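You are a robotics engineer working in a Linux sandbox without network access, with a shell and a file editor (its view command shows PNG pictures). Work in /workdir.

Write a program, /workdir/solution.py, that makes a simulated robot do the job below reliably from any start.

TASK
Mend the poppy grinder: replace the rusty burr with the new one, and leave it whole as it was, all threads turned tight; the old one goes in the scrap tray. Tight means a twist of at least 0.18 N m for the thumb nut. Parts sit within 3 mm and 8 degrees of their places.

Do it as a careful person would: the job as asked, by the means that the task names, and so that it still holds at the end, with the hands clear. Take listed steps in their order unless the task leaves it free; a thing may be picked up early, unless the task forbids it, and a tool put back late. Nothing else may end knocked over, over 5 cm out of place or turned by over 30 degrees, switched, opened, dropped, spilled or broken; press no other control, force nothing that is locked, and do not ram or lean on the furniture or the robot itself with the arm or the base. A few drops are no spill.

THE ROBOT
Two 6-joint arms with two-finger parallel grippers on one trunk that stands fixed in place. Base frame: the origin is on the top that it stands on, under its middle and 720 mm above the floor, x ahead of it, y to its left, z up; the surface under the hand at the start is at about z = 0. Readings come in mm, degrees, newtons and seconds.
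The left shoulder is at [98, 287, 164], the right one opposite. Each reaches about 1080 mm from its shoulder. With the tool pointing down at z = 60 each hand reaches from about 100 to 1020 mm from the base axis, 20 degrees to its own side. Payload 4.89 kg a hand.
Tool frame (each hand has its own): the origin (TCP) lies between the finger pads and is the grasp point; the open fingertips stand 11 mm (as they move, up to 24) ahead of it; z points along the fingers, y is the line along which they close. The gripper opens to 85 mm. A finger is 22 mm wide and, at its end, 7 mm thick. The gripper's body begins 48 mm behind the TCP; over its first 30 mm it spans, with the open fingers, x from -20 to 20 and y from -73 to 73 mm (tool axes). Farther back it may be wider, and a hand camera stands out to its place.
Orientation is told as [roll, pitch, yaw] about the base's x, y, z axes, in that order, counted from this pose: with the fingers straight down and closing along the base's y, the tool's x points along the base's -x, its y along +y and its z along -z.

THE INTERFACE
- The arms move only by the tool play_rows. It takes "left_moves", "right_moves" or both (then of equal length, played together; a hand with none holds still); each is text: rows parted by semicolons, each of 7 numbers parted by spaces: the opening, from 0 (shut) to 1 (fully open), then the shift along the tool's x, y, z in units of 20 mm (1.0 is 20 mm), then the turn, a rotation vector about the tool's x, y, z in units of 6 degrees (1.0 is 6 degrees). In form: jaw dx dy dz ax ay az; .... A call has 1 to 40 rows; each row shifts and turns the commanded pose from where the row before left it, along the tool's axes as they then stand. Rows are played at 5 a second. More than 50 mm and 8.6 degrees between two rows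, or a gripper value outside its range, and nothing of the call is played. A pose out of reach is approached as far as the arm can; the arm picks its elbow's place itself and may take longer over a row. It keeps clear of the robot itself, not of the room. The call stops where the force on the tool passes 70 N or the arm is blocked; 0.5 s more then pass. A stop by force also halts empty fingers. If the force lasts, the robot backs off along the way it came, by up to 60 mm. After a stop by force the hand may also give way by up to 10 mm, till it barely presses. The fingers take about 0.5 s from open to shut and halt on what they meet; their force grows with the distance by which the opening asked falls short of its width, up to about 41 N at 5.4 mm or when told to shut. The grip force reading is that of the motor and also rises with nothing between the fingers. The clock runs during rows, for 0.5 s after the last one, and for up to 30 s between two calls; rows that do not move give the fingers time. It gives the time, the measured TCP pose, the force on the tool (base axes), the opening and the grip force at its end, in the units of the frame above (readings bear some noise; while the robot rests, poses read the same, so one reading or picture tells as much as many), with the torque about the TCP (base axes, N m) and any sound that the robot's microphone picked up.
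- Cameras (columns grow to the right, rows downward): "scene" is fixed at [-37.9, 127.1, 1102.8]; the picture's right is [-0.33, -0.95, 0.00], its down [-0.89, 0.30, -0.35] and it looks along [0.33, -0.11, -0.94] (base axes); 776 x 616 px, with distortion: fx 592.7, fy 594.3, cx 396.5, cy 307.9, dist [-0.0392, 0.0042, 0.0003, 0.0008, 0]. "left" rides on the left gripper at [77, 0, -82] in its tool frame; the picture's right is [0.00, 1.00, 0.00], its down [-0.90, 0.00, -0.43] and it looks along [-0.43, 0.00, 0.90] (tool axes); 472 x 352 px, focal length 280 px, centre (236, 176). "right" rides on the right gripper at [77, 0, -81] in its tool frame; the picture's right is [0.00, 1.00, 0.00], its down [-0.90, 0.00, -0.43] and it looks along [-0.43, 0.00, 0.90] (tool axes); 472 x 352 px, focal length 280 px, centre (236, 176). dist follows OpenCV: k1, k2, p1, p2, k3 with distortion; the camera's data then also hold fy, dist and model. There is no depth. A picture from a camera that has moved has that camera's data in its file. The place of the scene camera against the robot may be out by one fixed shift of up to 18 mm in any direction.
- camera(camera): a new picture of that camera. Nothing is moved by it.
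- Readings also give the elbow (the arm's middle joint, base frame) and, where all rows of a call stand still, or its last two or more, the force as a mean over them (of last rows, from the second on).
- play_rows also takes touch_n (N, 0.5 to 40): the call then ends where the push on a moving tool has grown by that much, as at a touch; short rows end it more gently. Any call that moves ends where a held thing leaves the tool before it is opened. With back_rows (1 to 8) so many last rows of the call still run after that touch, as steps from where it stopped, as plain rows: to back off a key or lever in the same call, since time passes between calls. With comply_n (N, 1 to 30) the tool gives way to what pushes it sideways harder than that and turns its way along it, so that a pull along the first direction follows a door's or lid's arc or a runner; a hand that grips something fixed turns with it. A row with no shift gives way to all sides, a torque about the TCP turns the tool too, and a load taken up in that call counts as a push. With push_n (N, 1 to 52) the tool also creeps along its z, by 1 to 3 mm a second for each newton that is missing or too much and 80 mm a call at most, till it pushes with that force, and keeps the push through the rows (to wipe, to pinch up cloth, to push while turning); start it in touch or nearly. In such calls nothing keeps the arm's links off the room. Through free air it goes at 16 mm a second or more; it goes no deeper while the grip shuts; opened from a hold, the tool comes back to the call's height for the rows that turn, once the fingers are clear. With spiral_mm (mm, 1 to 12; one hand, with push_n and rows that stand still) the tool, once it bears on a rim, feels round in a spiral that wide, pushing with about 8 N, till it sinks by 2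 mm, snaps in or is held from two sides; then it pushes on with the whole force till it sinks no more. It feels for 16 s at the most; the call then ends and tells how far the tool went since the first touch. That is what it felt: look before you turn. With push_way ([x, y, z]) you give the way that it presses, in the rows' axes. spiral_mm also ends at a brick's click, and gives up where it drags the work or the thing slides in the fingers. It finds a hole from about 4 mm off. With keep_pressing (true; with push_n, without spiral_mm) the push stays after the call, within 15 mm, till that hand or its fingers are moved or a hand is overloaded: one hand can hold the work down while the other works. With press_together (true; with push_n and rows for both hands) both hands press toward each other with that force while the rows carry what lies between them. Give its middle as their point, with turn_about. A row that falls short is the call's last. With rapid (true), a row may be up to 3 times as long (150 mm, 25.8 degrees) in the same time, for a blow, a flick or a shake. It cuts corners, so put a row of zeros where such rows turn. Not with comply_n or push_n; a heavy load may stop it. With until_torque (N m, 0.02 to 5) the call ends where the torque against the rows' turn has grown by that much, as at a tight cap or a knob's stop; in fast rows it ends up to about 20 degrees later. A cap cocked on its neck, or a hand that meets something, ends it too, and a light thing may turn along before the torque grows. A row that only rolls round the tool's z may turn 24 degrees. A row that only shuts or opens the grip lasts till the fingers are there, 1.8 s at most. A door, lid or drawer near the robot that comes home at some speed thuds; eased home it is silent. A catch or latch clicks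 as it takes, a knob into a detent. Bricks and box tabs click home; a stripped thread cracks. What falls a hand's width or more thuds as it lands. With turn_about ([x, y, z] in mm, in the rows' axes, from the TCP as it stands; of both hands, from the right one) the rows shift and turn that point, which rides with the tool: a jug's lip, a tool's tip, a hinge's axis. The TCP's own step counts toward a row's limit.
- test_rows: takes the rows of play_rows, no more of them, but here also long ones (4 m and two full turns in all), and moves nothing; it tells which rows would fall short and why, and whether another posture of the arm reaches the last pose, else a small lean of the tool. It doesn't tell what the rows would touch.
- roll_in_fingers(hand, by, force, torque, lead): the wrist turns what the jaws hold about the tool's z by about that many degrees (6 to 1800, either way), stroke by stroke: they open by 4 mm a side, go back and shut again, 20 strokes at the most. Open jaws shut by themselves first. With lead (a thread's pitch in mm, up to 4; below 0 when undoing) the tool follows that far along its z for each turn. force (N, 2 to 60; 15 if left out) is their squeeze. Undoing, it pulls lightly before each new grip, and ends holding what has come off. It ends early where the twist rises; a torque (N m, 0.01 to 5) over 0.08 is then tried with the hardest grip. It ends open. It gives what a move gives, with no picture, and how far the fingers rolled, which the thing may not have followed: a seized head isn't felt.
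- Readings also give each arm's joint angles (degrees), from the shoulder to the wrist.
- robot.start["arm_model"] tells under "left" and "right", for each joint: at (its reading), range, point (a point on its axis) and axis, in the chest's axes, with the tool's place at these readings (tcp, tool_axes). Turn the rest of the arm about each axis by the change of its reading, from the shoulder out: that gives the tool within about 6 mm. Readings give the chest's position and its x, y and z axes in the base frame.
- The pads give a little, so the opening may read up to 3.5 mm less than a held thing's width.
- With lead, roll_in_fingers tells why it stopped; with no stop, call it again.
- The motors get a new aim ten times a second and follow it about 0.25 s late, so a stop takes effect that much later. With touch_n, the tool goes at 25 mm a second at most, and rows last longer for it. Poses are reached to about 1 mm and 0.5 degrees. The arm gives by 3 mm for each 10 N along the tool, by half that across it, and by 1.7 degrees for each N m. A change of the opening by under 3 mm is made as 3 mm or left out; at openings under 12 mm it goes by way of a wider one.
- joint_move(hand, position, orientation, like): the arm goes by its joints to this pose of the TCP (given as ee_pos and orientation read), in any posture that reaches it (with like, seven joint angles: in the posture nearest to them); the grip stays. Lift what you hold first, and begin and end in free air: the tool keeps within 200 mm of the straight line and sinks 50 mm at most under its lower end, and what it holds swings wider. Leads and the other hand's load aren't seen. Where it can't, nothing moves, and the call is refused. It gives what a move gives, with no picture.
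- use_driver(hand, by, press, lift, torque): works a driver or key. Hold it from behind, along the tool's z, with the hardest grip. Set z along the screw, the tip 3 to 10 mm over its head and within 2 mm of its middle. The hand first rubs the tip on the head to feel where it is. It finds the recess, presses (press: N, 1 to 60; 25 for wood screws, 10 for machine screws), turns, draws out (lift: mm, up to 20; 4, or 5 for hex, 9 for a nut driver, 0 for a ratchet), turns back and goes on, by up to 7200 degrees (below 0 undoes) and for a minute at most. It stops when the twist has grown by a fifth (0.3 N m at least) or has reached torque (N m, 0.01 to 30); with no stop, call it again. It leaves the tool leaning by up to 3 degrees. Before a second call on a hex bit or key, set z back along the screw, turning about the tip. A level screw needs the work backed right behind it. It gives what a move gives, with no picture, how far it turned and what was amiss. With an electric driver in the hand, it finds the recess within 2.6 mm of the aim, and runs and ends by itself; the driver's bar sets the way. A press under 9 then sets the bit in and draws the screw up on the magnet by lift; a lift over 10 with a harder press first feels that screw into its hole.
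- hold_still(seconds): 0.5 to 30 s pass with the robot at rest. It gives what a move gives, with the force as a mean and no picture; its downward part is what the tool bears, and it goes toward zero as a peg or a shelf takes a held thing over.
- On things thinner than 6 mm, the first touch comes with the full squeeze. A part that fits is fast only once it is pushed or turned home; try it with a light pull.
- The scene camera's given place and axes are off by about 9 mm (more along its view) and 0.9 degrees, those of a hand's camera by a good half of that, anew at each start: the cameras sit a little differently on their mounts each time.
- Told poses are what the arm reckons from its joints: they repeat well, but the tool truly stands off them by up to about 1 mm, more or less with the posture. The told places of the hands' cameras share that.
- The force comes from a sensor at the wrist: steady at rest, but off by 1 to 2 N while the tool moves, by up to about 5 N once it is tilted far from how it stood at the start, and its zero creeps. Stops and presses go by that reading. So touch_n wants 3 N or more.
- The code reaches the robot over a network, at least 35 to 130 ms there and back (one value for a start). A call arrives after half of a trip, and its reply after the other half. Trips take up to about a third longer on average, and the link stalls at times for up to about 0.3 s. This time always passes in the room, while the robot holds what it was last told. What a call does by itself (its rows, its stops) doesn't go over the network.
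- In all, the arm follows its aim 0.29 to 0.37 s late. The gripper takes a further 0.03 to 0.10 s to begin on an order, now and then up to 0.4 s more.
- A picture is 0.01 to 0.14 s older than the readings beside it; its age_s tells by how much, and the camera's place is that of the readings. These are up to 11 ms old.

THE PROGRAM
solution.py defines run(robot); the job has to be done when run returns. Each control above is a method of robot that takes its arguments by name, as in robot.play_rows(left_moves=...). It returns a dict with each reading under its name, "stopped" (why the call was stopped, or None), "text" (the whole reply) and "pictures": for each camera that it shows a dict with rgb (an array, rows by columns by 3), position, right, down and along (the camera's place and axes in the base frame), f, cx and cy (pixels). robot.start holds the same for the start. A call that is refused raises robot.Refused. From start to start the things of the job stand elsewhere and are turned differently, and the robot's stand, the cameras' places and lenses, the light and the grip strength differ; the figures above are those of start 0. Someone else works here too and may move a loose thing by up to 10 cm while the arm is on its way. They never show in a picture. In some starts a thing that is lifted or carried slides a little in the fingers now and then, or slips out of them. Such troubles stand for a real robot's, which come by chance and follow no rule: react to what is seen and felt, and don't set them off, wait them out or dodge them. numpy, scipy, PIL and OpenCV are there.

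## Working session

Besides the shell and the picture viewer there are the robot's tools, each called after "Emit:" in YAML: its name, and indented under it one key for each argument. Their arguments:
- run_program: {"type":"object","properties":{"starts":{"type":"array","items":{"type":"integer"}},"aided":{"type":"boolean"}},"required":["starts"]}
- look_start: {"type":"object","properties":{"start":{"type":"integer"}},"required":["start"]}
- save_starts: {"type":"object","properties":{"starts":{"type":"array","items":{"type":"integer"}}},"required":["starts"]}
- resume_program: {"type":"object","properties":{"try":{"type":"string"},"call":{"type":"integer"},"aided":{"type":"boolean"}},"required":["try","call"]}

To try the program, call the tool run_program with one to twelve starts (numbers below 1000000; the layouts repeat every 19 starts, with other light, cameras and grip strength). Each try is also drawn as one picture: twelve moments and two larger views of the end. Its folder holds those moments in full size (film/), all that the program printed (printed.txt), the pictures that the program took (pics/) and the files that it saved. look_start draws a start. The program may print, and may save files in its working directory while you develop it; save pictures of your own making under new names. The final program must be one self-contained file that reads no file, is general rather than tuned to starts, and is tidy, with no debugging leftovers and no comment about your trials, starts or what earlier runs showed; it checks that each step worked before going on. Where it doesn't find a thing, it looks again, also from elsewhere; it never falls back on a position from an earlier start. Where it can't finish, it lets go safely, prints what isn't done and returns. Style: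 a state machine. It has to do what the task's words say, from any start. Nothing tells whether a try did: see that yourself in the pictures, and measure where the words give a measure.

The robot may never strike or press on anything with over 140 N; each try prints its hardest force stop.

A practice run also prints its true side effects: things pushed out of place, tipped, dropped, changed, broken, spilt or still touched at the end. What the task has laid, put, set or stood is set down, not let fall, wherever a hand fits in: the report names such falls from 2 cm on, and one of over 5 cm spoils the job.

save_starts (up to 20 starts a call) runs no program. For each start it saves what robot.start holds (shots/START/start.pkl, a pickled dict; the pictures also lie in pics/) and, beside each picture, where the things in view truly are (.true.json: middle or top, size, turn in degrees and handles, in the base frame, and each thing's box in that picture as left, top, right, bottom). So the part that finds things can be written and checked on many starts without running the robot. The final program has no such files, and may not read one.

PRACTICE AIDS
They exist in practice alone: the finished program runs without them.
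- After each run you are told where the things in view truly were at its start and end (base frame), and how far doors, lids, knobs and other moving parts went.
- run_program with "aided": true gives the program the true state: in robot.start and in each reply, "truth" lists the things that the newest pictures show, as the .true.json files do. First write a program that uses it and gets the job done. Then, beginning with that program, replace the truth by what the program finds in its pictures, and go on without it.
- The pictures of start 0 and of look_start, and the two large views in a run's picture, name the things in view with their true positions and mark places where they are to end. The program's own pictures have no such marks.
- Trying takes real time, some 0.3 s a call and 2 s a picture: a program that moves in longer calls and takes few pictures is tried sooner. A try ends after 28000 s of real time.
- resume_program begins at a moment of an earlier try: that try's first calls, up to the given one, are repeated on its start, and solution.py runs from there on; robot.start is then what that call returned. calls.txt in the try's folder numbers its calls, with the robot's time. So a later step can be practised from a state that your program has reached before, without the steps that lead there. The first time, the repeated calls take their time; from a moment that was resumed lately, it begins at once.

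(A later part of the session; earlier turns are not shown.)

```bash
cd /workdir && cat dev/lib1.py dev/e7.py
```

```text
import numpy as np, cv2, pickle
from scipy.spatial.transform import Rotation as Rot
R0=np.diag([-1.,1.,-1.])
def rpy2R(o): return Rot.from_euler('xyz',o,degrees=True).as_matrix()@R0
def Rz(a): return Rot.from_euler('z',a,degrees=True).as_matrix()
def down(yaw): return Rz(yaw)@R0
def wrap(a,p=360.): return (a+p/2)%p-p/2
SHOTS=[]
LOG=open('log.txt','w'); _print=print
def print(*a): _print(*a,file=LOG,flush=True)
class Arm:
    def __init__(s,robot,h):
        s.r=robot; s.h=h; s.last=robot.start
        if h+'_ee_pos' not in s.last: s.last=robot.hold_still(seconds=.5)
        s.jaw=min(1,s.gap/85.) if s.last[h+'_finger_force']<5 else 0.
        s.sync()
    pos=property(lambda s:np.array(s.last[s.h+'_ee_pos']))
    R=property(lambda s:rpy2R(s.last[s.h+'_orientation']))
    gap=property(lambda s:s.last[s.h+'_finger_gap'])
    F=property(lambda s:np.array(s.last[s.h+'_wrist_force']))
    def sync(s):
        s.cp,s.cR=s.pos,s.R
        q=s.last[s.h+'_joint angles']; g=q[0]-q[6]
        x=-s.cR[:,0]; y=np.degrees(np.arctan2(x[1],x[0]))
        s.yaw=g+wrap(y-g) if s.h=='right' else y
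        s.rows=[]
    def log(s,tag):
        r=s.last;h=s.h
        print('%-14s %.1f'%(tag,r['t']),*r[h+'_ee_pos'],'|',*r[h+'_orientation'],'| e',*np.round(s.pos-s.cp,1),'| F',*r[h+'_wrist_force'],'| T',*r[h+'_wrist_torque'],'| g',r[h+'_finger_gap'],r[h+'_finger_force'],(r['stopped'] or '')[:90],r.get('sound',''))
    def row(s,d=(0,0,0),rv=(0,0,0)):
        s.rows.append([s.jaw,*(s.cR.T@np.array(d,float)/20),*(np.degrees(rv)/6)])
        s.cp=s.cp+d; s.cR=s.cR@Rot.from_rotvec(rv).as_matrix()
        return s
    def wait(s,n):
        for _ in range(n): s.row()
        return s
    def open(s,mm,n=2):
        s.jaw=mm/85.; return s.wait(n)
    def roll(s,by,step=23.5):
        n=int(np.ceil(abs(by)/step))
        for _ in range(n): s.row(rv=np.radians([0,0,-by/n]))
        s.yaw+=by
        return s
    def to(s,p,yaw=None,lean=None,step=40):
        yaw=s.yaw if yaw is None else yaw
        p=np.array(p,float); L=np.eye(3) if lean is None else lean
        n=int(max(1,np.ceil(np.linalg.norm(p-s.cp)/step)))
        extra=abs(yaw-s.yaw)-8*n
        if extra>0: s.roll(np.sign(yaw-s.yaw)*extra)
        L0=Rot.from_matrix(s.cR@down(s.yaw).T).as_rotvec(); L1=Rot.from_matrix(L).as_rotvec()
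        n=int(max(n,np.ceil(np.hypot(np.degrees(np.linalg.norm(L1-L0)),yaw-s.yaw)/8.2)))
        p0,y0=s.cp,s.yaw
        for i in range(1,n+1):
            u=i/n
            R=Rot.from_rotvec(L0+(L1-L0)*u).as_matrix()@down(y0+(yaw-y0)*u)
            s.row((p-p0)/n,Rot.from_matrix(s.cR.T@R).as_rotvec())
        s.yaw=yaw
        return s
    def go(s,tag='',**k):
        rows,s.rows=s.rows,[]
        for i in range(0,len(rows),40):
            t='; '.join(' '.join('%.5f'%v for v in r) for r in rows[i:i+40])
            s.last=s.r.play_rows(**{s.h+'_moves':t},**k)
            if s.last['stopped']: break
        s.log(tag)
        head=s.last['text'].split('\nt:')[0]
        ex={k:v for k,v in s.last.items() if not k.startswith(('left','right','chest')) and k not in('text','truth','pictures','t','stopped')}
        ex={k:v for k,v in ex.items() if not k.startswith('stopped in')}
        if ex or not head.startswith('t:'): print('     >>',ex,'' if head.startswith('t:') else head[:250])
        if s.last['stopped'] and 'as much as was asked' not in s.last['stopped'] and 'push_n' not in k and 'until_torque' not in k:
            print(s.last['text'][:600]); s.sync(); raise RuntimeError('STOPPED '+s.last['stopped'])
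        if s.last['stopped'] or 'push_n' in k or 'comply_n' in k: s.sync()
        elif np.linalg.norm(s.pos-s.cp)>12: raise RuntimeError('fell short')
        return s.last
    def shot(s,name,*names):
        r=s.r.camera(camera=s.h); p=r['pictures'][s.h]
        name='%02d_%s'%(len(SHOTS),name); SHOTS.append(name)
        pickle.dump(dict(name=name,cam=s.h,pic=p,pos=s.pos,R=s.R,gap=s.gap,truth=r.get('truth')),open('s_'+name+'.pkl','wb'))
        for x in r.get('truth') or []:
            if any(n in x['name'] for n in names) and 'centre' in x: print('      #',x['name'][-10:],*x['centre'],'yaw',x['yaw'],'tilt',x['tilt'],x['foot_top_z'])
        return r
    def aim(s,target,dist,yaw,tilt):
        L=Rz(yaw)@Rot.from_euler('y',-tilt,degrees=True).as_matrix()@Rz(-yaw); R=L@down(yaw)
        c=np.array(target)-dist*(R@np.array([-.43,0,.903]))
        return s.to(c-R@np.array([77,0,-82.]),yaw,L)
def truth(r,name):
    for x in r['truth']:
        if name in x['name'] and 'centre' in x: return x
def swing(l,to=132):
    p=l.cp-[60,420,0]; a0=np.degrees(np.arctan2(p[1],p[0])); r0=np.hypot(*p[:2]); y0=l.yaw; z0=p[2]
    n=int(abs(to-a0)/4.8)+1
    for i in range(1,n+1):
        u=i/n; an=a0+(to-a0)*u; r=r0+(540-r0)*u
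        l.to([60+r*np.cos(np.radians(an)),420+r*np.sin(np.radians(an)),z0+(400-z0)*min(1,3*u)],y0+an-a0,step=50)
    l.go('swing')
def run(robot):
    a=Arm(robot,'right')
    try: run2(robot,a)
    except RuntimeError as e:
        _print(e); print('ERR',e); a.rows=[]; a.last=robot.hold_still(seconds=2); a.log('still'); a.sync(); a.shot('lost','burr','nut','collar','crank')
        a.open(85).to([*a.cp[:2],200]).go('up'); a.shot('lost','burr','nut','collar','crank'); p=a.cp
        a.to([200,70,390],0).go('ov'); a.shot('lost','burr','nut','collar','crank')
def run2(robot,a):
    l=Arm(robot,'left'); swing(l)
    K={}
    def look(name,*n):
        r=a.shot(name,*n)
        for t in r['truth']:
            if 'centre' in t:
                o=K.get(t['name'])
                if o and a.last['right_finger_force']<5 and np.linalg.norm(np.subtract(o['centre'],t['centre']))>3 and t['name'] not in held: print('   MOVED',t['name'],o['centre'],t['centre'],t['tilt'])
                K[t['name']]=t
        held.clear()
    held=set()
    C=lambda n:np.array(K[n]['centre'])
    NUT,COL,CR,OLD,NEW,TRAY='thumb nut','thrust collar','poppy grinder crank','rusty burr','new burr','scrap tray'
    def fix(p,yaw=None):
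        a.to(p,yaw).go('go'); e=np.array(p)-a.pos
        if np.hypot(*e[:2])>.35: a.cp=a.cp-e; a.to(p).go('fix')
    def near(yaw,per): 
        q=a.last['right_joint angles'][0]; c=[yaw+k*per for k in range(-8,9) if abs(yaw+k*per-q)<150]
        return min(c,key=lambda v:abs(v-a.yaw))
    a.jaw=1; a.to([200,70,390],0).go('ov'); look('ov0'); a.aim([370,100,0],520,0,-14).go('ov'); look('ov1')
    x,y,_=C(NUT); g=K[NUT]['yaw']; u=np.array([np.cos(np.radians(g)),np.sin(np.radians(g)),0]); v=np.array([-u[1],u[0],0]); G=np.array([x,y,0]); Z=np.array([0,0,1.])
    q1=lambda:a.last['right_joint angles'][0]
    for yaw,z in ((20,230),(110,160),(200,200),(-10,160),(-100,165)):
        a.to([x,y,z],yaw).go('cal'); look('cal')
    lo=q1()-158
    a.open(46,0).to([x,y,150],lo).to([x,y,126],step=12).go('over')
    z=126
    for i in range(10):
        a.open(0,1).roll(316).to([x,y,z+4]).wait(1).go('stroke')
        if a.pos[2]>z+3.0 and a.F[2]>-4: break
        z+=1.25*316/360
        a.to([x,y,z]).open(44,1).roll(-316)
    def check(name,w):
        look('hold_'+name.split()[-1],name); held.add(name)
        if abs(a.gap-w)>3.5: raise RuntimeError('LOST '+name)
    def put(name,p,zt,w,yaw=None,high=150):
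        a.to([*p[:2],high],yaw).to([*p[:2],zt+10]).go('carry'); check(name,w); a.to([*p[:2],zt-8],step=5).go('down',touch_n=4)
        a.open(w+20).to([*p[:2],zt+45]).go('up'); look('put_'+name.split()[-1],name)
    a.to([x,y,150],step=10).go('lift'); check(NUT,31.5)
    put(NUT,G+175*v+10*u,36,31.5,120)
    a.to([*a.cp[:2],150]).to([x,y,160],g+180).go('over'); look('stack_collar')
    a.open(40,0).to([x,y,114.5],step=15).open(0,1).go('collar'); a.to([x,y,148],step=8).go('lift'); check(COL,24)
    put(COL,G+175*v+85*u,38,24,60)
    a.to([*a.cp[:2],150]).to([x,y,160],g).go('over'); look('stack_crank')
    a.open(46,0).to([x,y,102],step=15).open(0,1).go('crank'); a.to([x,y,114],step=4).to([x,y,145],step=12).go('lift'); check(CR,31)
    put(CR,G+108*v+30*u,37,31)
    a.to([*a.cp[:2],150]).to([x,y,160],g+90).go('over'); look('stack_old')
    a.open(36,0).to([x,y,102],step=15).open(0,1).go('burr'); a.to([x,y,112],step=4).to([x,y,182],step=14).go('lift'); check(OLD,16)
    t=C(TRAY); d=np.array([np.cos(np.radians(a.yaw)),np.sin(np.radians(a.yaw)),0])
    a.to([*(t+20*d)[:2],190]).go('to tray'); look('tray',TRAY); t=C(TRAY)
    a.to([*t[:2],130]).go('to tray'); look('tray',TRAY); t=C(TRAY)
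    put(OLD,t,79,16,high=130)
    b=C(NEW); a.jaw=1; a.to([*a.cp[:2],190]).to([*b[:2],190],60).go('to new'); look('new',NEW); b=C(NEW)
    for yaw in (130,0):
        a.to([*b[:2],150],yaw).go('new'); look('new',NEW); b=C(NEW)
    if K[NEW]['tilt']>3:
        ti=np.radians(K[NEW]['tilt']); ax=np.cos(ti)*Z-np.sin(ti)*u; L=Rot.from_rotvec(np.cross(Z,ax)/np.sin(ti)*ti).as_matrix()
        a.to(b+ax*85,g+90,L).go('tilted'); look('new_t',NEW)
        a.open(50,0).to(b+ax*27,lean=L,step=12).open(0,1).go('neck'); look('hold_neck',NEW)
        p=G+90*v-115*u; a.to(a.cp+60*Z,lean=L).to([*p[:2],120]).to([*p[:2],75]).go('carry'); a.to([*p[:2],50],step=5).go('down',touch_n=4)
        a.open(50).to([*p[:2],125]).go('up'); held.add(NEW); look('new',NEW); b=C(NEW)
    hy=near(K[NEW]['yaw']+30,60)
    a.open(50,0).to([*b[:2],125],hy+90).go('new'); look('new',NEW); b=C(NEW)
    a.to([*b[:2],63],step=15).open(0,1).go('neck'); look('hold_neck',NEW)
    a.open(44,1).to([*b[:2],75]).to([*b[:2],75],hy).open(0,1).go('hex'); check(NEW,16)
    a.to([*b[:2],183]).go('lift'); fix([x,y,181],near(g+93,60)); check(NEW,16)
    def insert(ztouch,zseat,step=4):
        a.to([*a.cp[:2],ztouch-7],step=2.5).go('enter',touch_n=4)
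        if a.last['stopped']:
            a.wait(5).go('SPIRAL',push_n=6,spiral_mm=4); print(a.last['text'][:300])
        a.to([*a.cp[:2],zseat-5],step=step).go('seat',touch_n=6)
    insert(175,102,5); look('seated',NEW)
    a.open(36).to([x,y,160]).go('up'); look('stack_new',NEW)
    def fetch(name,p_of,zt,w,yaw_of,twice):
        p=p_of(); a.open(w+24,0).to([*a.cp[:2],max(a.cp[2],150)]).to([*p[:2],150],yaw_of()).to([*p[:2],zt+55]).go('to '+name[-6:]); look('see_'+name.split()[-1],name); p=p_of()
        a.to([*p[:2],zt+30],yaw_of()).to([*p[:2],zt],step=12).open(0,1).go('grip')
        if twice: a.open(w+14,1).roll(-90 if a.yaw>q1() else 90).open(0,1).go('grip2')
        check(name,w)
    def hub():
        an=np.radians(K[CR]['yaw']); return C(CR)-41.3*np.array([np.cos(an),np.sin(an),0])
    fetch(CR,hub,37,31,lambda:K[CR]['yaw'],False)
    a.to([*a.cp[:2],143]).go('lift'); fix([x,y,143],g+3); check(CR,31)
    a.to([x,y,118],step=10).go('down'); insert(113,102); look('seated',CR,NEW)
    a.open(46).to([x,y,160]).go('up'); look('stack_crank',CR,NEW)
    fetch(COL,lambda:C(COL),37.5,24,lambda:0,True)
    a.to([*a.cp[:2],145]).go('lift'); fix([x,y,143],g+180); check(COL,24)
    insert(137.5,116); look('seated',COL,CR)
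    a.open(42).to([x,y,160]).go('up'); look('stack_collar',COL,CR)
    fetch(NUT,lambda:C(NUT),36.5,31.5,lambda:110,True)
    a.to([*a.cp[:2],145]).go('lift'); hi=lo+316; fix([x,y,143],hi); check(NUT,31.5)
    a.to([*a.cp[:2],125],step=2.5).go('enter',touch_n=4); look('seated',NUT,COL)
    a.row([0,0,-1.5]); z=a.pos[2]
    caught=False
    for i in range(12):
        a.open(0,1).roll(-315).go('screw',until_torque=.12)
        if a.last['stopped']: break
        if not caught:
            a.row([0,0,4]).wait(1).go('pull'); look('nut',NUT,CR); a.row([0,0,-4])
            if a.F[2]>-4: a.roll(315).go('NOT CAUGHT'); continue
            caught=True; a.row([0,0,1.0])
        else: a.row([0,0,-1.1])
        a.open(44,1).roll(315)
    look('nut',NUT,CR)
    if a.yaw<lo+130: a.open(44,1).roll(135).open(0,1)
    for i in range(11):
        a.roll(-12,6).wait(2).go('tight')
        if abs(a.last['right_wrist_torque'][2])>.30: break
    a.open(50).to([x,y,200]).go('up'); look('end',NUT,CR,COL,NEW)
```

```bash
cd /workdir && cat dev/vis.py dev/data.py dev/mont.py; echo ----; cat tmp/t15.py; echo; ls runs; ls runs/009_start2 | head -70; cut -c1-210 runs/009_start2/log.txt | head -150
```

```text
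import sys,glob; sys.path.insert(0,'/workdir/dev')
from data import *; from mont import mont
for f in sorted(glob.glob('/workdir/src/[0-4]*.py')): exec(compile(open(f).read(),f,'exec'))
def mk(s,lens): 
    v=View(s['pic'],Pose(s['pos'],s['R']@FINGERS_DOWN),s['gap'],lens); v.s=s; return v
def draw(v,items,X=None,mm=60,size=450,mask=False):
    rgb=v.rgb[:,:,::-1].copy()
    if mask: rgb[v.free==0]=rgb[v.free==0]//2+np.array([90,0,0],np.uint8)
    if X is None: k=size/472; u=np.array([236,176.]); W,H=size,int(size*352/472)
    else: u=v.project(X); k=size/2/(mm*v.scale(X)); W=H=size
    M=np.array([[k,0,W/2-k*u[0]],[0,k,H/2-k*u[1]]]); im=cv2.warpAffine(rgb,M,(W,H),flags=cv2.INTER_CUBIC)
    for sh,po in items:
        _,px,_,_=v.outline(sh,po)
        if len(px)==0: continue
        for p,ok in zip(px,v.shows(px)):
            q=M@np.append(p,1); cv2.circle(im,tuple(np.round(q*16).astype(int)),16,(0,255,0) if ok else (0,0,255),-1,cv2.LINE_AA,4)
    return im
def lens_of(r):
    c=pickle.load(open('/workdir/tmp/cal.pkl','rb'))[r]; l=Lens(); l.offset=Pose(c[0],c[1]); b=Bench(); b.grinder=post_of(r); b.lens=l; b.learn_colour_cast(mk(load(r,"ov0")[0],l)); return l
def post_of(r):
    c=pickle.load(open('/workdir/tmp/cal.pkl','rb'))[r]; return standing(c[2],c[3])
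NAMES={'thumb nut':'nut','thrust collar':'collar','poppy grinder crank':'crank','rusty burr':'old_burr','new burr':'new_burr','scrap tray':'tray'}
def true_pose(t):
    c=np.array(t['centre']); z=t['foot_top_z'][0]
    if 'crank' in t['name']: c=c-41.3*towards(t['yaw'])
    return standing(at_height(c,z),t['yaw'])
def bench_of(r):
    b=Bench(); b.grinder=post_of(r); b.lens=lens_of(r); return b
def know(b,s):
    for t in s['truth']:
        if t['name'] in NAMES and 'centre' in t: getattr(b,NAMES[t['name']]).pose=true_pose(t)
import pickle,glob,numpy as np,cv2,os
def load(run,pat='*'):
    return [pickle.load(open(f,'rb')) for f in sorted(glob.glob(f'/workdir/runs/{run}/s_*{pat}.pkl'))]
def tr(s,name):
    for t in s['truth'] or []:
        if t['name'].endswith(name) and 'centre' in t: return t
def proj(p,X):
    d=np.asarray(X)-p['position']; return np.array([p['cx']+p['f']*(d@p['right'])/(d@p['along']),p['cy']+p['f']*(d@p['down'])/(d@p['along'])])
def crop(s,X,mm,size=300):
    p=s['pic']; u=proj(p,X); r=mm*p['f']/((np.asarray(X)-p['position'])@p['along']); k=size/2/r
    M=np.array([[k,0,size/2-k*u[0]],[0,k,size/2-k*u[1]]]); return cv2.warpAffine(p['rgb'][:,:,::-1],M,(size,size),flags=cv2.INTER_CUBIC)
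RUNS=sorted(os.path.basename(d) for d in glob.glob('/workdir/runs/00[89]_*'))
def first(run,name):
    for s in load(run):
        if tr(s,name): return tr(s,name)
import sys,cv2,numpy as np,os
def mont(files,out,cols=3,scale=1.0,crop=None):
    ims=[]
    for f in files:
        im=cv2.imread(f) if isinstance(f,str) else f
        if crop: im=im[crop[1]:crop[3],crop[0]:crop[2]]
        im=cv2.resize(im,None,fx=scale,fy=scale,interpolation=cv2.INTER_CUBIC if scale>1 else cv2.INTER_AREA)
        if isinstance(f,str): cv2.putText(im,os.path.basename(f)[:-4],(4,16),0,.55,(0,0,255),2)
        ims.append(im)
    h=max(i.shape[0] for i in ims); w=max(i.shape[1] for i in ims)
    rows=(len(ims)+cols-1)//cols
    c=np.zeros((rows*h,cols*w,3),np.uint8)
    for j,im in enumerate(ims): c[(j//cols)*h:(j//cols)*h+im.shape[0],(j%cols)*w:(j%cols)*w+im.shape[1]]=im
    cv2.imwrite(out,c)
if __name__=='__main__':
    mont(sys.argv[4:],sys.argv[1],int(sys.argv[2]),float(sys.argv[3]))
----
exec(open('/workdir/dev/vis.py').read())
import time,collections
S=collections.defaultdict(list); ims=[]
for r in RUNS:
    b=bench_of(r)
    for s in load(r):
        n=s['name'][3:]
        if not (n.startswith('stack') or n=='end'): continue
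        v=mk(s,b.lens)
        for w,a in NAMES.items():
            if a=='tray': continue
            th=getattr(b,a); t=tr(s,w); on=t is not None and apart(t['centre'],b.grinder.p)<50 and t['centre'][2]>55
            top={'stack_collar':'collar','stack_crank':'crank','stack_old':'old_burr','stack_new':'new_burr','end':'nut'}[n]
            if on and a!=top and not (n=='end' and a=='crank'): continue
            f=b.spot_on_post(th,v,b.grinder.yaw)
            dy=wrap(f.pose.yaw-t['yaw'],th.period) if on and th.period else 0
            if on and 'burr' in a: ims.append(draw(v,[(th.mounted_shape,f.pose)],b.grinder([0,0,85]),26,260))
            S[a+(' ON ' if on else ' off ')+n].append([f.pose.p[2]-th.seat,dy,f.pose.tilt,f.score,*f.support])
for k,x in sorted(S.items()):
    x=np.array(x); print('%-28s'%k,len(x),' | '.join('%s %.2f..%.2f'%(nm,x[:,i].min(),x[:,i].max()) for i,nm in enumerate('dz dyaw tilt score e c view'.split()) if 'ON' in k or i>2))
mont(ims[:14],'tmp/m.png',7,1)

002_start5
003_start5
004_start5
005_start5
006_start5
007_start12
007_start14
007_start17
008_start0
008_start1
008_start14
008_start5
009_start10
009_start11
009_start12
009_start13
009_start15
009_start2
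009_start3
009_start4
009_start6
009_start7
009_start8
009_start9
calls.txt
film
film.png
log.txt
pics
printed.txt
s_00_ov0.pkl
s_01_ov1.pkl
s_02_cal.pkl
s_03_cal.pkl
s_04_cal.pkl
s_05_cal.pkl
s_06_cal.pkl
s_07_hold_nut.pkl
s_08_hold_nut.pkl
s_09_put_nut.pkl
s_10_stack_collar.pkl
s_11_hold_collar.pkl
s_12_hold_collar.pkl
s_13_put_collar.pkl
s_14_stack_crank.pkl
s_15_hold_crank.pkl
s_16_hold_crank.pkl
s_17_put_crank.pkl
s_18_stack_old.pkl
s_19_hold_burr.pkl
s_20_tray.pkl
s_21_tray.pkl
s_22_hold_burr.pkl
s_23_put_burr.pkl
s_24_new.pkl
s_25_new.pkl
s_26_new.pkl
s_27_new.pkl
s_28_hold_neck.pkl
s_29_hold_burr.pkl
s_30_hold_burr.pkl
s_31_seated.pkl
s_32_stack_new.pkl
s_33_see_crank.pkl
s_34_hold_crank.pkl
s_35_hold_crank.pkl
s_36_seated.pkl
s_37_stack_crank.pkl
s_38_see_collar.pkl
s_39_hold_collar.pkl
s_40_hold_collar.pkl
s_41_seated.pkl
s_42_stack_collar.pkl
s_43_see_nut.pkl
s_44_hold_nut.pkl
s_45_hold_nut.pkl
s_46_seated.pkl
s_47_nut.pkl
s_48_nut.pkl
s_49_end.pkl
solution.py
swing          6.5 -301.9 821.8 401.1 | -0.3 -0.1 129.9 | e -0.6 0.5 1.1 | F 0.4 0.7 -0.1 | T -0.09 0.05 0.01 | g 85.2 0.1  
ov             9.2 199.9 70.1 390.2 | 0.0 -0.1 0.0 | e -0.1 0.1 0.2 | F -0.5 -0.4 -0.2 | T 0.07 -0.06 0.01 | g 85.2 0.2  
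ov             10.8 321.4 99.9 410.9 | 0.0 14.1 0.1 | e -0.1 -0.1 -0.6 | F -0.1 0.2 -0.1 | T -0.03 -0.02 0.06 | g 85.2 0.0  
cal            12.7 231.7 9.7 230.4 | -0.1 0.1 20.2 | e -0.3 -0.3 0.4 | F 0.8 0.8 -0.3 | T -0.11 0.13 0.02 | g 85.2 0.0  
cal            14.7 231.8 10.2 160.0 | 0.2 0.2 110.0 | e -0.2 0.2 0.0 | F -0.3 0.1 0.3 | T -0.02 -0.03 0.01 | g 85.2 0.0  
cal            16.4 231.7 9.9 200.2 | 0.1 -0.2 -159.9 | e -0.3 -0.1 0.2 | F 0.6 0.4 -1.0 | T -0.07 0.1 -0.01 | g 85.2 0.1  
cal            19.2 231.9 10.2 160.4 | 0.0 0.0 -10.0 | e -0.1 0.2 0.4 | F -0.4 0.0 0.1 | T 0.01 -0.06 0.02 | g 85.2 0.1  
cal            21.0 231.9 9.8 165.3 | -0.1 -0.1 -100.0 | e -0.1 -0.2 0.3 | F 0.3 0.5 -1.0 | T -0.07 0.04 0.0 | g 85.2 0.0  
over           22.3 231.7 9.5 125.7 | -0.1 -0.2 -106.4 | e -0.3 -0.5 -0.3 | F -0.5 0.3 0.5 | T -0.03 -0.06 0.03 | g 46.5 0.0  
stroke         26.6 231.7 9.7 127.2 | 0.0 -0.2 -150.8 | e -0.3 -0.3 -2.8 | F 1.4 0.9 -9.4 | T -0.05 0.03 0.01 | g 31.5 40.8  
stroke         34.8 232.1 10.0 128.5 | -0.1 0.0 -150.6 | e 0.1 0.0 -2.6 | F 4.7 -0.1 -7.8 | T 0.1 0.0 -0.01 | g 31.2 40.8  
stroke         42.9 231.7 9.9 130.0 | 0.1 -0.2 -150.8 | e -0.3 -0.1 -2.2 | F 0.7 -0.6 -6.1 | T -0.02 -0.03 -0.01 | g 31.2 40.4  
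stroke         51.0 232.2 9.9 130.9 | -0.1 0.1 -150.6 | e 0.2 -0.1 -2.4 | F 7.0 3.4 -7.9 | T 0.02 0.09 -0.01 | g 31.2 40.7  
stroke         59.1 232.3 10.2 132.2 | 0.0 0.0 -150.6 | e 0.3 0.2 -2.2 | F 5.6 2.5 -5.8 | T 0.02 -0.04 -0.03 | g 30.9 40.8  
stroke         67.2 232.3 10.3 132.5 | 0.1 0.2 -150.3 | e 0.3 0.3 -3.0 | F 6.0 3.7 -8.7 | T -0.02 0.02 -0.03 | g 30.3 40.1  
stroke         75.3 231.7 10.0 136.6 | 0.2 -0.1 -150.8 | e -0.3 0.0 0.0 | F -0.1 0.2 -1.4 | T -0.03 -0.01 -0.01 | g 29.7 41.1  
lift           76.4 231.7 10.2 150.2 | 0.2 0.0 -150.8 | e -0.3 0.2 0.2 | F 0.7 0.0 -1.0 | T 0.01 0.1 -0.01 | g 29.7 40.7  
      # thumb nut 232.0 10.0 134.0 yaw -40.0 tilt 0 [126.0, 142.0]
carry          79.4 404.3 -21.4 46.3 | 0.2 0.2 120.1 | e -0.2 -0.1 0.3 | F 0.1 0.8 -0.7 | T -0.12 0.02 0.02 | g 29.7 40.2  
      # thumb nut 404.0 -22.0 30.0 yaw -129.0 tilt 0 [22.0, 38.0]
down           80.9 404.4 -21.6 36.3 | 0.2 0.1 120.1 | e -0.1 -0.3 8.3 | F 0.6 0.4 1.2 | T -0.04 0.05 0.02 | g 29.7 41.4 stopped in row 4 (right hand): the force on the tool changed by as much as was asked; the
up             82.6 403.8 -21.3 81.1 | -0.4 -0.1 120.1 | e -0.7 -0.0 0.1 | F 0.2 0.6 0.5 | T -0.09 0.04 -0.01 | g 51.6 0.1  
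      # thumb nut 405.0 -22.0 20.0 yaw -129.0 tilt 0 [12.0, 28.0]
over           84.8 231.2 10.0 159.6 | -0.2 0.1 82.8 | e -0.8 0.0 -0.4 | F 1.0 0.6 0.2 | T -0.07 0.15 0.0 | g 51.6 0.0  
collar         87.1 231.5 10.7 114.2 | -0.1 -0.1 82.7 | e -0.5 0.7 -0.3 | F 1.2 0.2 0.3 | T 0.01 0.03 0.01 | g 24.0 40.4  
lift           88.8 231.5 10.4 147.7 | 0.0 0.0 82.7 | e -0.5 0.4 -0.3 | F 0.1 0.1 0.1 | T -0.02 0.01 -0.02 | g 24.0 40.7  
      # ust collar 231.0 10.0 130.0 yaw -94.0 tilt 5 [123.0, 138.0]
carry          91.2 395.0 -95.8 47.8 | 0.2 -0.2 59.7 | e -0.3 -0.1 -0.2 | F -0.2 0.7 -1.6 | T -0.1 -0.03 0.02 | g 24.0 40.5  
      # ust collar 395.0 -96.0 30.0 yaw -116.0 tilt 5 [23.0, 38.0]
down           92.7 394.5 -95.6 36.1 | 0.2 -0.2 59.7 | e -0.8 0.1 6.1 | F 1.1 1.1 -0.1 | T -0.16 0.15 0.02 | g 24.0 40.7 stopped in row 4 (right hand): the force on the tool changed by as much as was asked; the
up             94.4 395.9 -95.6 83.9 | -0.3 -0.2 59.7 | e 0.6 0.1 0.9 | F 0.0 0.0 -0.9 | T 0.0 0.01 -0.01 | g 43.5 0.1  
      # ust collar 394.0 -96.0 19.0 yaw -116.0 tilt 0 [12.0, 25.0]
over           97.6 231.6 9.8 160.0 | 0.2 -0.3 -97.0 | e -0.4 -0.2 0.0 | F 1.0 0.6 0.5 | T -0.07 0.15 0.0 | g 43.5 0.0  
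crank          100.6 231.5 9.7 101.6 | 0.2 0.0 -97.0 | e -0.5 -0.3 -0.4 | F 0.5 0.3 -0.2 | T -0.01 0.11 -0.01 | g 31.2 40.7  
lift           102.5 231.4 9.7 144.7 | 0.2 0.0 -97.0 | e -0.6 -0.3 -0.3 | F 0.4 -0.5 -1.3 | T 0.12 0.05 0.0 | g 31.2 40.4  
      # nder crank 227.0 -32.0 137.0 yaw -97.0 tilt 5 [113.0, 160.0]
carry          104.5 335.7 -33.5 47.9 | 0.2 0.0 -97.0 | e 0.2 -0.6 0.9 | F -0.1 -0.2 -1.2 | T 0.09 -0.02 0.03 | g 31.2 39.9  
      # nder crank 331.0 -75.0 40.0 yaw -97.0 tilt 5 [16.0, 63.0]
down           106.1 335.7 -33.1 35.4 | 0.1 -0.1 -97.0 | e 0.2 -0.2 6.4 | F -0.2 0.5 0.0 | T -0.01 -0.02 0.0 | g 31.2 40.4 stopped in row 4 (right hand): the force on the tool changed by as much as was asked; t
up             107.8 335.5 -33.2 82.4 | 0.2 -0.1 -97.0 | e -0.0 -0.3 0.4 | F 0.4 0.5 -1.3 | T -0.07 0.06 -0.02 | g 51.3 0.0  
      # nder crank 331.0 -74.0 31.0 yaw -97.0 tilt 0 [12.0, 50.0]
over           110.2 231.4 9.6 160.0 | -0.1 -0.1 -6.7 | e -0.6 -0.4 -0.0 | F 0.2 0.6 -0.2 | T -0.06 0.03 0.01 | g 51.3 0.1  
burr           112.5 231.5 9.8 101.4 | -0.1 0.0 -6.7 | e -0.5 -0.2 -0.6 | F 0.4 0.1 -1.1 | T 0.04 -0.01 0.0 | g 15.9 40.3  
lift           114.9 231.4 9.7 181.7 | -0.1 0.1 -6.7 | e -0.6 -0.3 -0.3 | F 0.6 -0.1 -2.9 | T 0.03 0.08 -0.01 | g 15.9 40.7  
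      # rusty burr 232.0 10.0 144.0 yaw -97.0 tilt 0 [119.0, 168.0]
to tray        117.0 439.6 142.2 189.5 | -0.2 0.1 -6.7 | e -0.3 0.6 -0.5 | F -0.1 -0.1 -2.3 | T 0.01 -0.01 -0.01 | g 15.9 41.4  
      # scrap tray 420.0 144.0 23.0 yaw -97.0 tilt 0 [12.0, 34.0]
to tray        118.2 419.1 144.1 129.4 | -0.1 0.1 -6.7 | e -0.9 0.1 -0.6 | F -0.4 -0.4 -2.2 | T 0.07 -0.06 0.01 | g 15.9 41.1  
      # scrap tray 420.0 144.0 23.0 yaw -97.0 tilt 0 [12.0, 34.0]
carry          119.5 419.6 144.3 88.5 | -0.1 0.1 -6.7 | e -0.4 0.3 -0.5 | F 0.8 0.3 -2.7 | T -0.05 0.12 0.0 | g 15.9 40.7  
      # rusty burr 420.0 144.0 51.0 yaw -97.0 tilt 0 [26.0, 75.0]
down           121.1 419.9 144.8 78.7 | -0.1 0.1 -6.7 | e -0.1 0.8 7.7 | F 0.3 0.7 -1.9 | T -0.09 0.05 0.02 | g 15.9 40.6 stopped in row 4 (right hand): the force on the tool changed by as much as was asked; th
up             122.8 419.2 144.1 123.9 | 0.1 -0.1 -6.7 | e -0.8 0.1 -0.1 | F -0.1 0.2 -1.1 | T -0.02 -0.02 -0.01 | g 36.3 0.1  
      # rusty burr 420.0 145.0 41.0 yaw -97.0 tilt 0 [16.0, 65.0]
to new         125.2 300.5 216.0 189.2 | -0.1 -0.3 59.9 | e -0.5 0.0 -0.8 | F 0.6 -0.9 -0.1 | T 0.14 0.07 0.02 | g 85.2 0.2  
      # new burr 301.0 216.0 37.0 yaw 63.0 tilt 0 [12.0, 61.0]
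new            126.7 300.1 216.0 149.6 | -0.2 0.0 129.9 | e -0.9 0.0 -0.4 | F 0.7 0.7 0.4 | T -0.11 0.1 0.0 | g 85.2 0.1  
      # new burr 301.0 216.0 37.0 yaw 63.0 tilt 0 [12.0, 61.0]
new            128.9 300.0 215.9 149.5 | 0.0 -0.1 -0.2 | e -1.0 -0.1 -0.5 | F 0.7 -0.1 -0.3 | T 0.03 0.1 0.0 | g 85.2 0.0  
      # new burr 301.0 216.0 37.0 yaw 63.0 tilt 0 [12.0, 61.0]
new            130.4 300.5 215.7 124.6 | 0.1 0.0 63.0 | e -0.5 -0.3 -0.4 | F -0.2 0.6 0.1 | T -0.08 -0.02 0.02 | g 50.4 0.1  
      # new burr 301.0 216.0 37.0 yaw 63.0 tilt 0 [12.0, 61.0]
neck           133.2 300.4 216.0 62.3 | 0.1 0.0 62.9 | e -0.6 0.0 -0.7 | F 0.0 -0.6 -0.2 | T 0.03 -0.01 0.01 | g 24.0 40.7  
      # new burr 301.0 216.0 37.0 yaw 63.0 tilt 0 [12.0, 61.0]
hex            136.6 300.4 216.2 74.8 | 0.1 -0.1 -27.1 | e -0.6 0.2 -0.2 | F 0.4 0.4 -0.1 | T 0.01 0.04 0.01 | g 15.9 40.7  
      # new burr 301.0 216.0 37.0 yaw 63.0 tilt 0 [12.0, 61.0]
lift           138.0 300.3 215.5 182.4 | 0.0 -0.1 -27.1 | e -0.7 -0.5 -0.6 | F 0.1 0.2 -2.1 | T -0.03 0.03 -0.02 | g 15.9 41.0  
go             139.9 230.6 10.1 179.2 | 0.1 0.0 -4.0 | e -1.4 0.1 -1.8 | F -0.2 1.0 -2.8 | T -0.12 -0.01 0.01 | g 15.9 41.3  
fix            140.8 232.6 9.9 181.6 | 0.1 0.0 -4.1 | e 0.6 -0.1 0.6 | F 0.2 0.7 -3.0 | T -0.1 0.05 0.0 | g 15.9 41.2  
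      # new burr 233.0 10.0 144.0 yaw 86.0 tilt 0 [119.0, 168.0]
enter          142.8 232.6 10.1 168.6 | 0.0 0.0 -4.1 | e 0.6 0.1 0.6 | F 0.2 -0.1 -2.5 | T 0.02 0.03 0.0 | g 15.9 40.9  
seat           145.8 232.4 9.9 121.7 | 0.1 0.0 -4.1 | e 0.4 -0.1 24.7 | F 0.9 0.2 -2.1 | T 0.0 0.14 0.01 | g 15.9 40.7 stopped in row 12 (right hand): the force on the tool changed by as much as was asked; the 
      # new burr 232.0 10.0 84.0 yaw 86.0 tilt 1 [59.0, 108.0]
up             147.3 232.2 9.4 159.8 | 0.1 0.0 -4.1 | e 0.2 -0.6 -0.2 | F 0.4 -0.6 -1.6 | T 0.08 0.06 0.0 | g 36.3 0.0  
      # new burr 232.0 10.0 64.0 yaw 86.0 tilt 0 [39.0, 88.0]
   MOVED new burr [232.0, 10.0, 84.0] [232.0, 10.0, 64.0] 0
to  crank      150.1 336.6 -33.4 92.0 | 0.2 -0.2 -96.9 | e 0.6 -0.4 0.0 | F -0.5 -0.3 -0.3 | T 0.05 -0.07 0.01 | g 55.5 0.1  
      # nder crank 331.0 -74.0 31.0 yaw -97.0 tilt 0 [12.0, 50.0]
grip           153.1 336.8 -33.1 37.4 | 0.2 -0.2 -96.8 | e 0.8 -0.1 0.4 | F -0.4 0.4 -0.2 | T -0.07 -0.05 0.02 | g 31.2 40.5  
      # nder crank 332.0 -74.0 31.0 yaw -98.0 tilt 0 [12.0, 50.0]
lift           154.5 336.6 -32.9 142.8 | 0.2 0.0 -96.9 | e 0.6 0.1 -0.2 | F 0.2 -0.1 -1.4 | T 0.06 0.02 0.0 | g 31.2 40.1  
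go             155.8 232.2 10.3 143.3 | 0.1 0.2 -94.0 | e 0.2 0.3 0.3 | F 0.7 0.0 -1.6 | T 0.06 0.1 0.0 | g 31.2 40.8  
fix            156.7 232.6 10.1 142.8 | 0.1 0.2 -94.0 | e 0.6 0.1 -0.2 | F 0.7 -0.1 -1.3 | T 0.07 0.1 0.0 | g 31.2 40.2  
      # nder crank 229.0 -31.0 136.0 yaw -95.0 tilt 0 [117.0, 156.0]
down           158.1 232.1 9.6 117.7 | 0.1 0.1 -94.0 | e 0.1 -0.4 -0.3 | F -0.3 0.5 -0.9 | T -0.04 -0.05 0.0 | g 31.2 41.0  
enter          159.8 232.2 9.6 106.2 | 0.1 0.1 -94.0 | e 0.2 -0.4 0.2 | F 0.0 0.2 -1.5 | T 0.01 0.0 0.02 | g 31.2 40.5  
seat           161.0 232.3 9.8 102.4 | 0.1 0.1 -94.0 | e 0.3 -0.2 5.4 | F 0.4 0.6 0.0 | T -0.1 0.08 0.02 | g 31.2 40.7 stopped in row 3 (right hand): the force on the tool changed by as much as was asked; the  
      # new burr 232.0 10.0 64.0 yaw 86.0 tilt 0 [39.0, 88.0]
      # nder crank 229.0 -32.0 96.0 yaw -95.0 tilt 0 [77.0, 115.0]
up             162.8 231.9 9.6 160.1 | 0.0 -0.1 -94.0 | e -0.1 -0.4 0.1 | F -0.1 0.2 -1.0 | T -0.02 0.0 -0.02 | g 46.5 0.0  
      # new burr 232.0 10.0 64.0 yaw 86.0 tilt 0 [39.0, 88.0]
      # nder crank 229.0 -32.0 93.0 yaw -94.0 tilt 5 [69.0, 117.0]
to collar      165.8 394.0 -95.9 93.1 | -0.1 0.1 -0.1 | e 0.0 0.1 0.6 | F -0.5 0.5 -0.3 | T -0.07 -0.06 0.02 | g 49.2 0.1  
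      # ust collar 394.0 -96.0 19.0 yaw -116.0 tilt 0 [12.0, 25.0]
grip           168.8 393.7 -95.9 37.4 | 0.0 0.1 -0.1 | e -0.3 0.1 -0.1 | F -0.4 0.2 -0.1 | T -0.05 -0.07 0.02 | g 22.5 40.9  
grip2          171.5 393.8 -95.9 37.8 | 0.1 0.0 89.8 | e -0.2 0.1 0.3 | F 0.2 1.0 -0.9 | T -0.14 0.04 0.01 | g 21.9 40.8  
      # ust collar 394.0 -96.0 19.0 yaw -112.0 tilt 0 [12.0, 25.0]
lift           172.9 393.4 -96.6 145.8 | 0.1 0.0 89.8 | e -0.6 -0.6 0.8 | F -0.8 -0.2 -0.8 | T 0.03 -0.11 0.0 | g 21.9 40.8  
go             174.6 231.5 10.0 142.6 | 0.0 0.3 83.2 | e -0.5 -0.0 -0.4 | F 0.5 0.3 -0.9 | T -0.03 0.08 0.01 | g 21.9 40.4  
fix            175.5 231.8 10.1 143.5 | 0.0 0.3 83.2 | e -0.2 0.1 0.5 | F 0.6 0.3 -1.5 | T -0.03 0.08 0.0 | g 21.9 40.6  
      # ust collar 232.0 10.0 124.0 yaw -119.0 tilt 0 [117.0, 131.0]
enter          177.2 232.0 10.1 130.6 | 0.0 0.3 83.2 | e 0.0 0.1 0.1 | F -0.3 0.3 -0.8 | T -0.05 -0.04 0.03 | g 21.9 40.6  
seat           179.1 232.0 10.5 115.1 | 0.0 0.3 83.2 | e 0.0 0.5 4.1 | F 0.6 0.2 1.4 | T -0.04 0.08 0.02 | g 21.9 40.8 stopped in row 5 (right hand): the force on the tool changed by as much as was asked; the  
      # nder crank 229.0 -31.0 96.0 yaw -94.0 tilt 0 [77.0, 115.0]
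      # ust collar 232.0 10.0 96.0 yaw -119.0 tilt 0 [89.0, 102.0]
up             180.8 231.6 9.5 159.7 | -0.2 -0.1 83.2 | e -0.4 -0.5 -0.3 | F 0.3 -0.2 -0.7 | T 0.03 0.05 -0.01 | g 42.3 0.1  
      # nder crank 229.0 -33.0 93.0 yaw -94.0 tilt 6 [68.0, 118.0]
      # ust collar 232.0 10.0 97.0 yaw -119.0 tilt 6 [89.0, 105.0]
   MOVED poppy grinder crank [229.0, -31.0, 96.0] [229.0, -33.0, 93.0] 6
to mb nut      183.4 405.3 -23.3 92.0 | -0.2 0.0 109.9 | e 0.3 -1.3 0.5 | F 0.5 -0.4 0.2 | T 0.05 0.08 0.02 | g 55.2 0.0  
      # thumb nut 405.0 -22.0 20.0 yaw -129.0 tilt 0 [12.0, 28.0]
grip           185.8 404.6 -22.7 36.4 | -0.2 0.1 109.8 | e -0.4 -0.7 -0.1 | F -0.4 -0.5 -0.6 | T 0.06 -0.05 0.02 | g 30.9 40.3  
grip2          189.2 405.0 -22.9 36.3 | 0.0 0.0 19.7 | e 0.0 -0.9 -0.2 | F -0.4 0.0 -1.0 | T 0.0 -0.05 0.02 | g 30.9 41.1  
      # thumb nut 405.0 -23.0 20.0 yaw -130.0 tilt 0 [12.0, 28.0]
lift           190.5 404.8 -23.1 145.3 | 0.0 0.0 19.7 | e -0.2 -1.1 0.3 | F 0.2 0.2 -0.7 | T -0.02 0.02 0.0 | g 30.9 40.5  
go             193.6 232.1 9.5 142.7 | 0.1 0.2 -150.8 | e 0.1 -0.5 -0.3 | F 0.1 -1.1 -0.6 | T 0.17 0.01 0.02 | g 30.9 40.7  
fix            194.6 232.0 9.3 142.7 | 0.1 0.2 -150.9 | e 0.0 -0.7 -0.3 | F 0.6 -0.7 -0.5 | T 0.11 0.07 0.01 | g 30.9 41.2  
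      # thumb nut 232.0 10.0 126.0 yaw 59.0 tilt 0 [118.0, 135.0]
enter          196.4 232.4 10.1 133.6 | 0.1 0.2 -150.9 | e 0.4 0.1 8.6 | F 0.2 0.5 0.5 | T -0.09 0.08 0.06 | g 30.3 40.7 stopped in row 6 (right hand): the force on the tool changed by as much as was asked; the
      # ust collar 232.0 10.0 97.0 yaw -119.0 tilt 6 [89.0, 105.0]
      # thumb nut 232.0 10.0 117.0 yaw 58.0 tilt 0 [109.0, 125.0]
screw          200.4 232.1 10.0 132.4 | 0.2 0.1 -105.7 | e -0.3 -0.1 0.3 | F -0.4 0.8 -0.5 | T -0.07 -0.04 0.04 | g 30.3 40.8  
pull           201.5 232.1 10.0 132.5 | 0.1 0.1 -105.6 | e -0.3 -0.1 -3.6 | F 0.4 1.3 -12.3 | T 0.03 -0.07 0.05 | g 30.3 41.1  
      # nder crank 229.0 -33.0 93.0 yaw -94.0 tilt 6 [68.0, 118.0]
      # thumb nut 232.0 10.0 116.0 yaw 101.0 tilt 0 [108.0, 124.0]
screw          209.5 232.3 10.2 132.3 | -0.1 0.1 -105.7 | e -0.1 0.1 -0.8 | F 0.3 1.1 -0.6 | T -0.12 -0.02 0.04 | g 30.0 41.1  
screw          217.2 232.4 10.2 131.3 | -0.1 0.0 -105.6 | e 0.0 0.1 -0.7 | F 1.5 -0.1 -0.6 | T 0.04 0.08 0.05 | g 29.7 40.7  
screw          225.3 232.3 9.9 130.1 | -0.1 0.1 -105.9 | e -0.1 -0.2 -0.8 | F 0.6 0.4 -0.7 | T 0.02 0.01 0.05 | g 29.7 40.5  
screw          234.1 232.2 10.2 129.3 | 0.0 0.1 -105.8 | e -0.2 0.1 -0.5 | F 0.2 0.5 -1.6 | T 0.04 -0.07 0.03 | g 29.7 40.3  
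screw          242.2 232.1 10.1 128.9 | -0.1 0.0 -105.8 | e -0.3 0.0 0.2 | F -0.1 0.8 -0.3 | T -0.09 -0.09 0.05 | g 29.7 41.1  
screw          249.8 232.0 10.1 128.0 | 0.0 0.0 -75.0 | e -0.4 0.0 0.4 | F -0.6 0.7 0.0 | T -0.13 -0.12 -0.1 | g 29.7 40.2 stopped in row 31 (right hand): the torque grew by the amount asked; the commanded pose
      # nder crank 229.0 -31.0 96.0 yaw -95.0 tilt 0 [77.0, 115.0]
      # thumb nut 232.0 10.0 110.0 yaw 39.0 tilt 0 [102.0, 118.0]
tight          254.7 232.1 10.0 128.1 | 0.1 0.0 51.0 | e 0.1 -0.1 0.1 | F -0.4 -0.1 3.0 | T -0.11 0.0 0.09 | g 29.7 40.5  
tight          256.2 232.1 9.9 128.0 | 0.1 0.0 39.2 | e 0.1 -0.2 0.0 | F 0.1 -0.8 3.1 | T 0.01 0.05 0.17 | g 29.7 40.8  
tight          257.8 232.2 9.9 128.0 | 0.1 0.0 27.3 | e 0.2 -0.2 0.0 | F 0.4 -0.2 3.2 | T -0.17 -0.03 0.27 | g 29.7 40.7  
tight          259.3 232.2 9.9 127.9 | 0.1 0.0 15.4 | e 0.2 -0.2 -0.1 | F 0.5 -1.2 3.3 | T 0.18 0.2 0.2 | g 29.7 40.4  
tight          260.8 232.2 9.8 127.9 | 0.1 -0.1 3.7 | e 0.2 -0.3 -0.1 | F -0.8 -2.3 5.5 | T 0.17 0.05 0.25 | g 29.7 40.3  
tight          262.3 232.2 9.8 127.9 | 0.0 -0.1 -8.1 | e 0.2 -0.3 -0.1 | F -0.3 0.2 4.0 | T -0.05 -0.06 0.54 | g 29.7 40.8  
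up             264.0 232.3 9.6 198.9 | 0.1 -0.2 -9.2 | e 0.3 -0.4 -1.1 | F 0.3 0.5 -1.1 | T -0.08 0.02 0.0 | g 50.7 0.2  
      # new burr 232.0 10.0 63.0 yaw 86.0 tilt 0 [39.0, 88.0]
      # nder crank 227.0 -31.0 96.0 yaw -97.0 tilt 0 [77.0, 115.0]
      # ust collar 232.0 10.0 95.0 yaw -128.0 tilt 0 [89.0, 102.0]
      # thumb nut 232.0 10.0 110.0 yaw -30.0 tilt 0 [102.0, 118.0]
```

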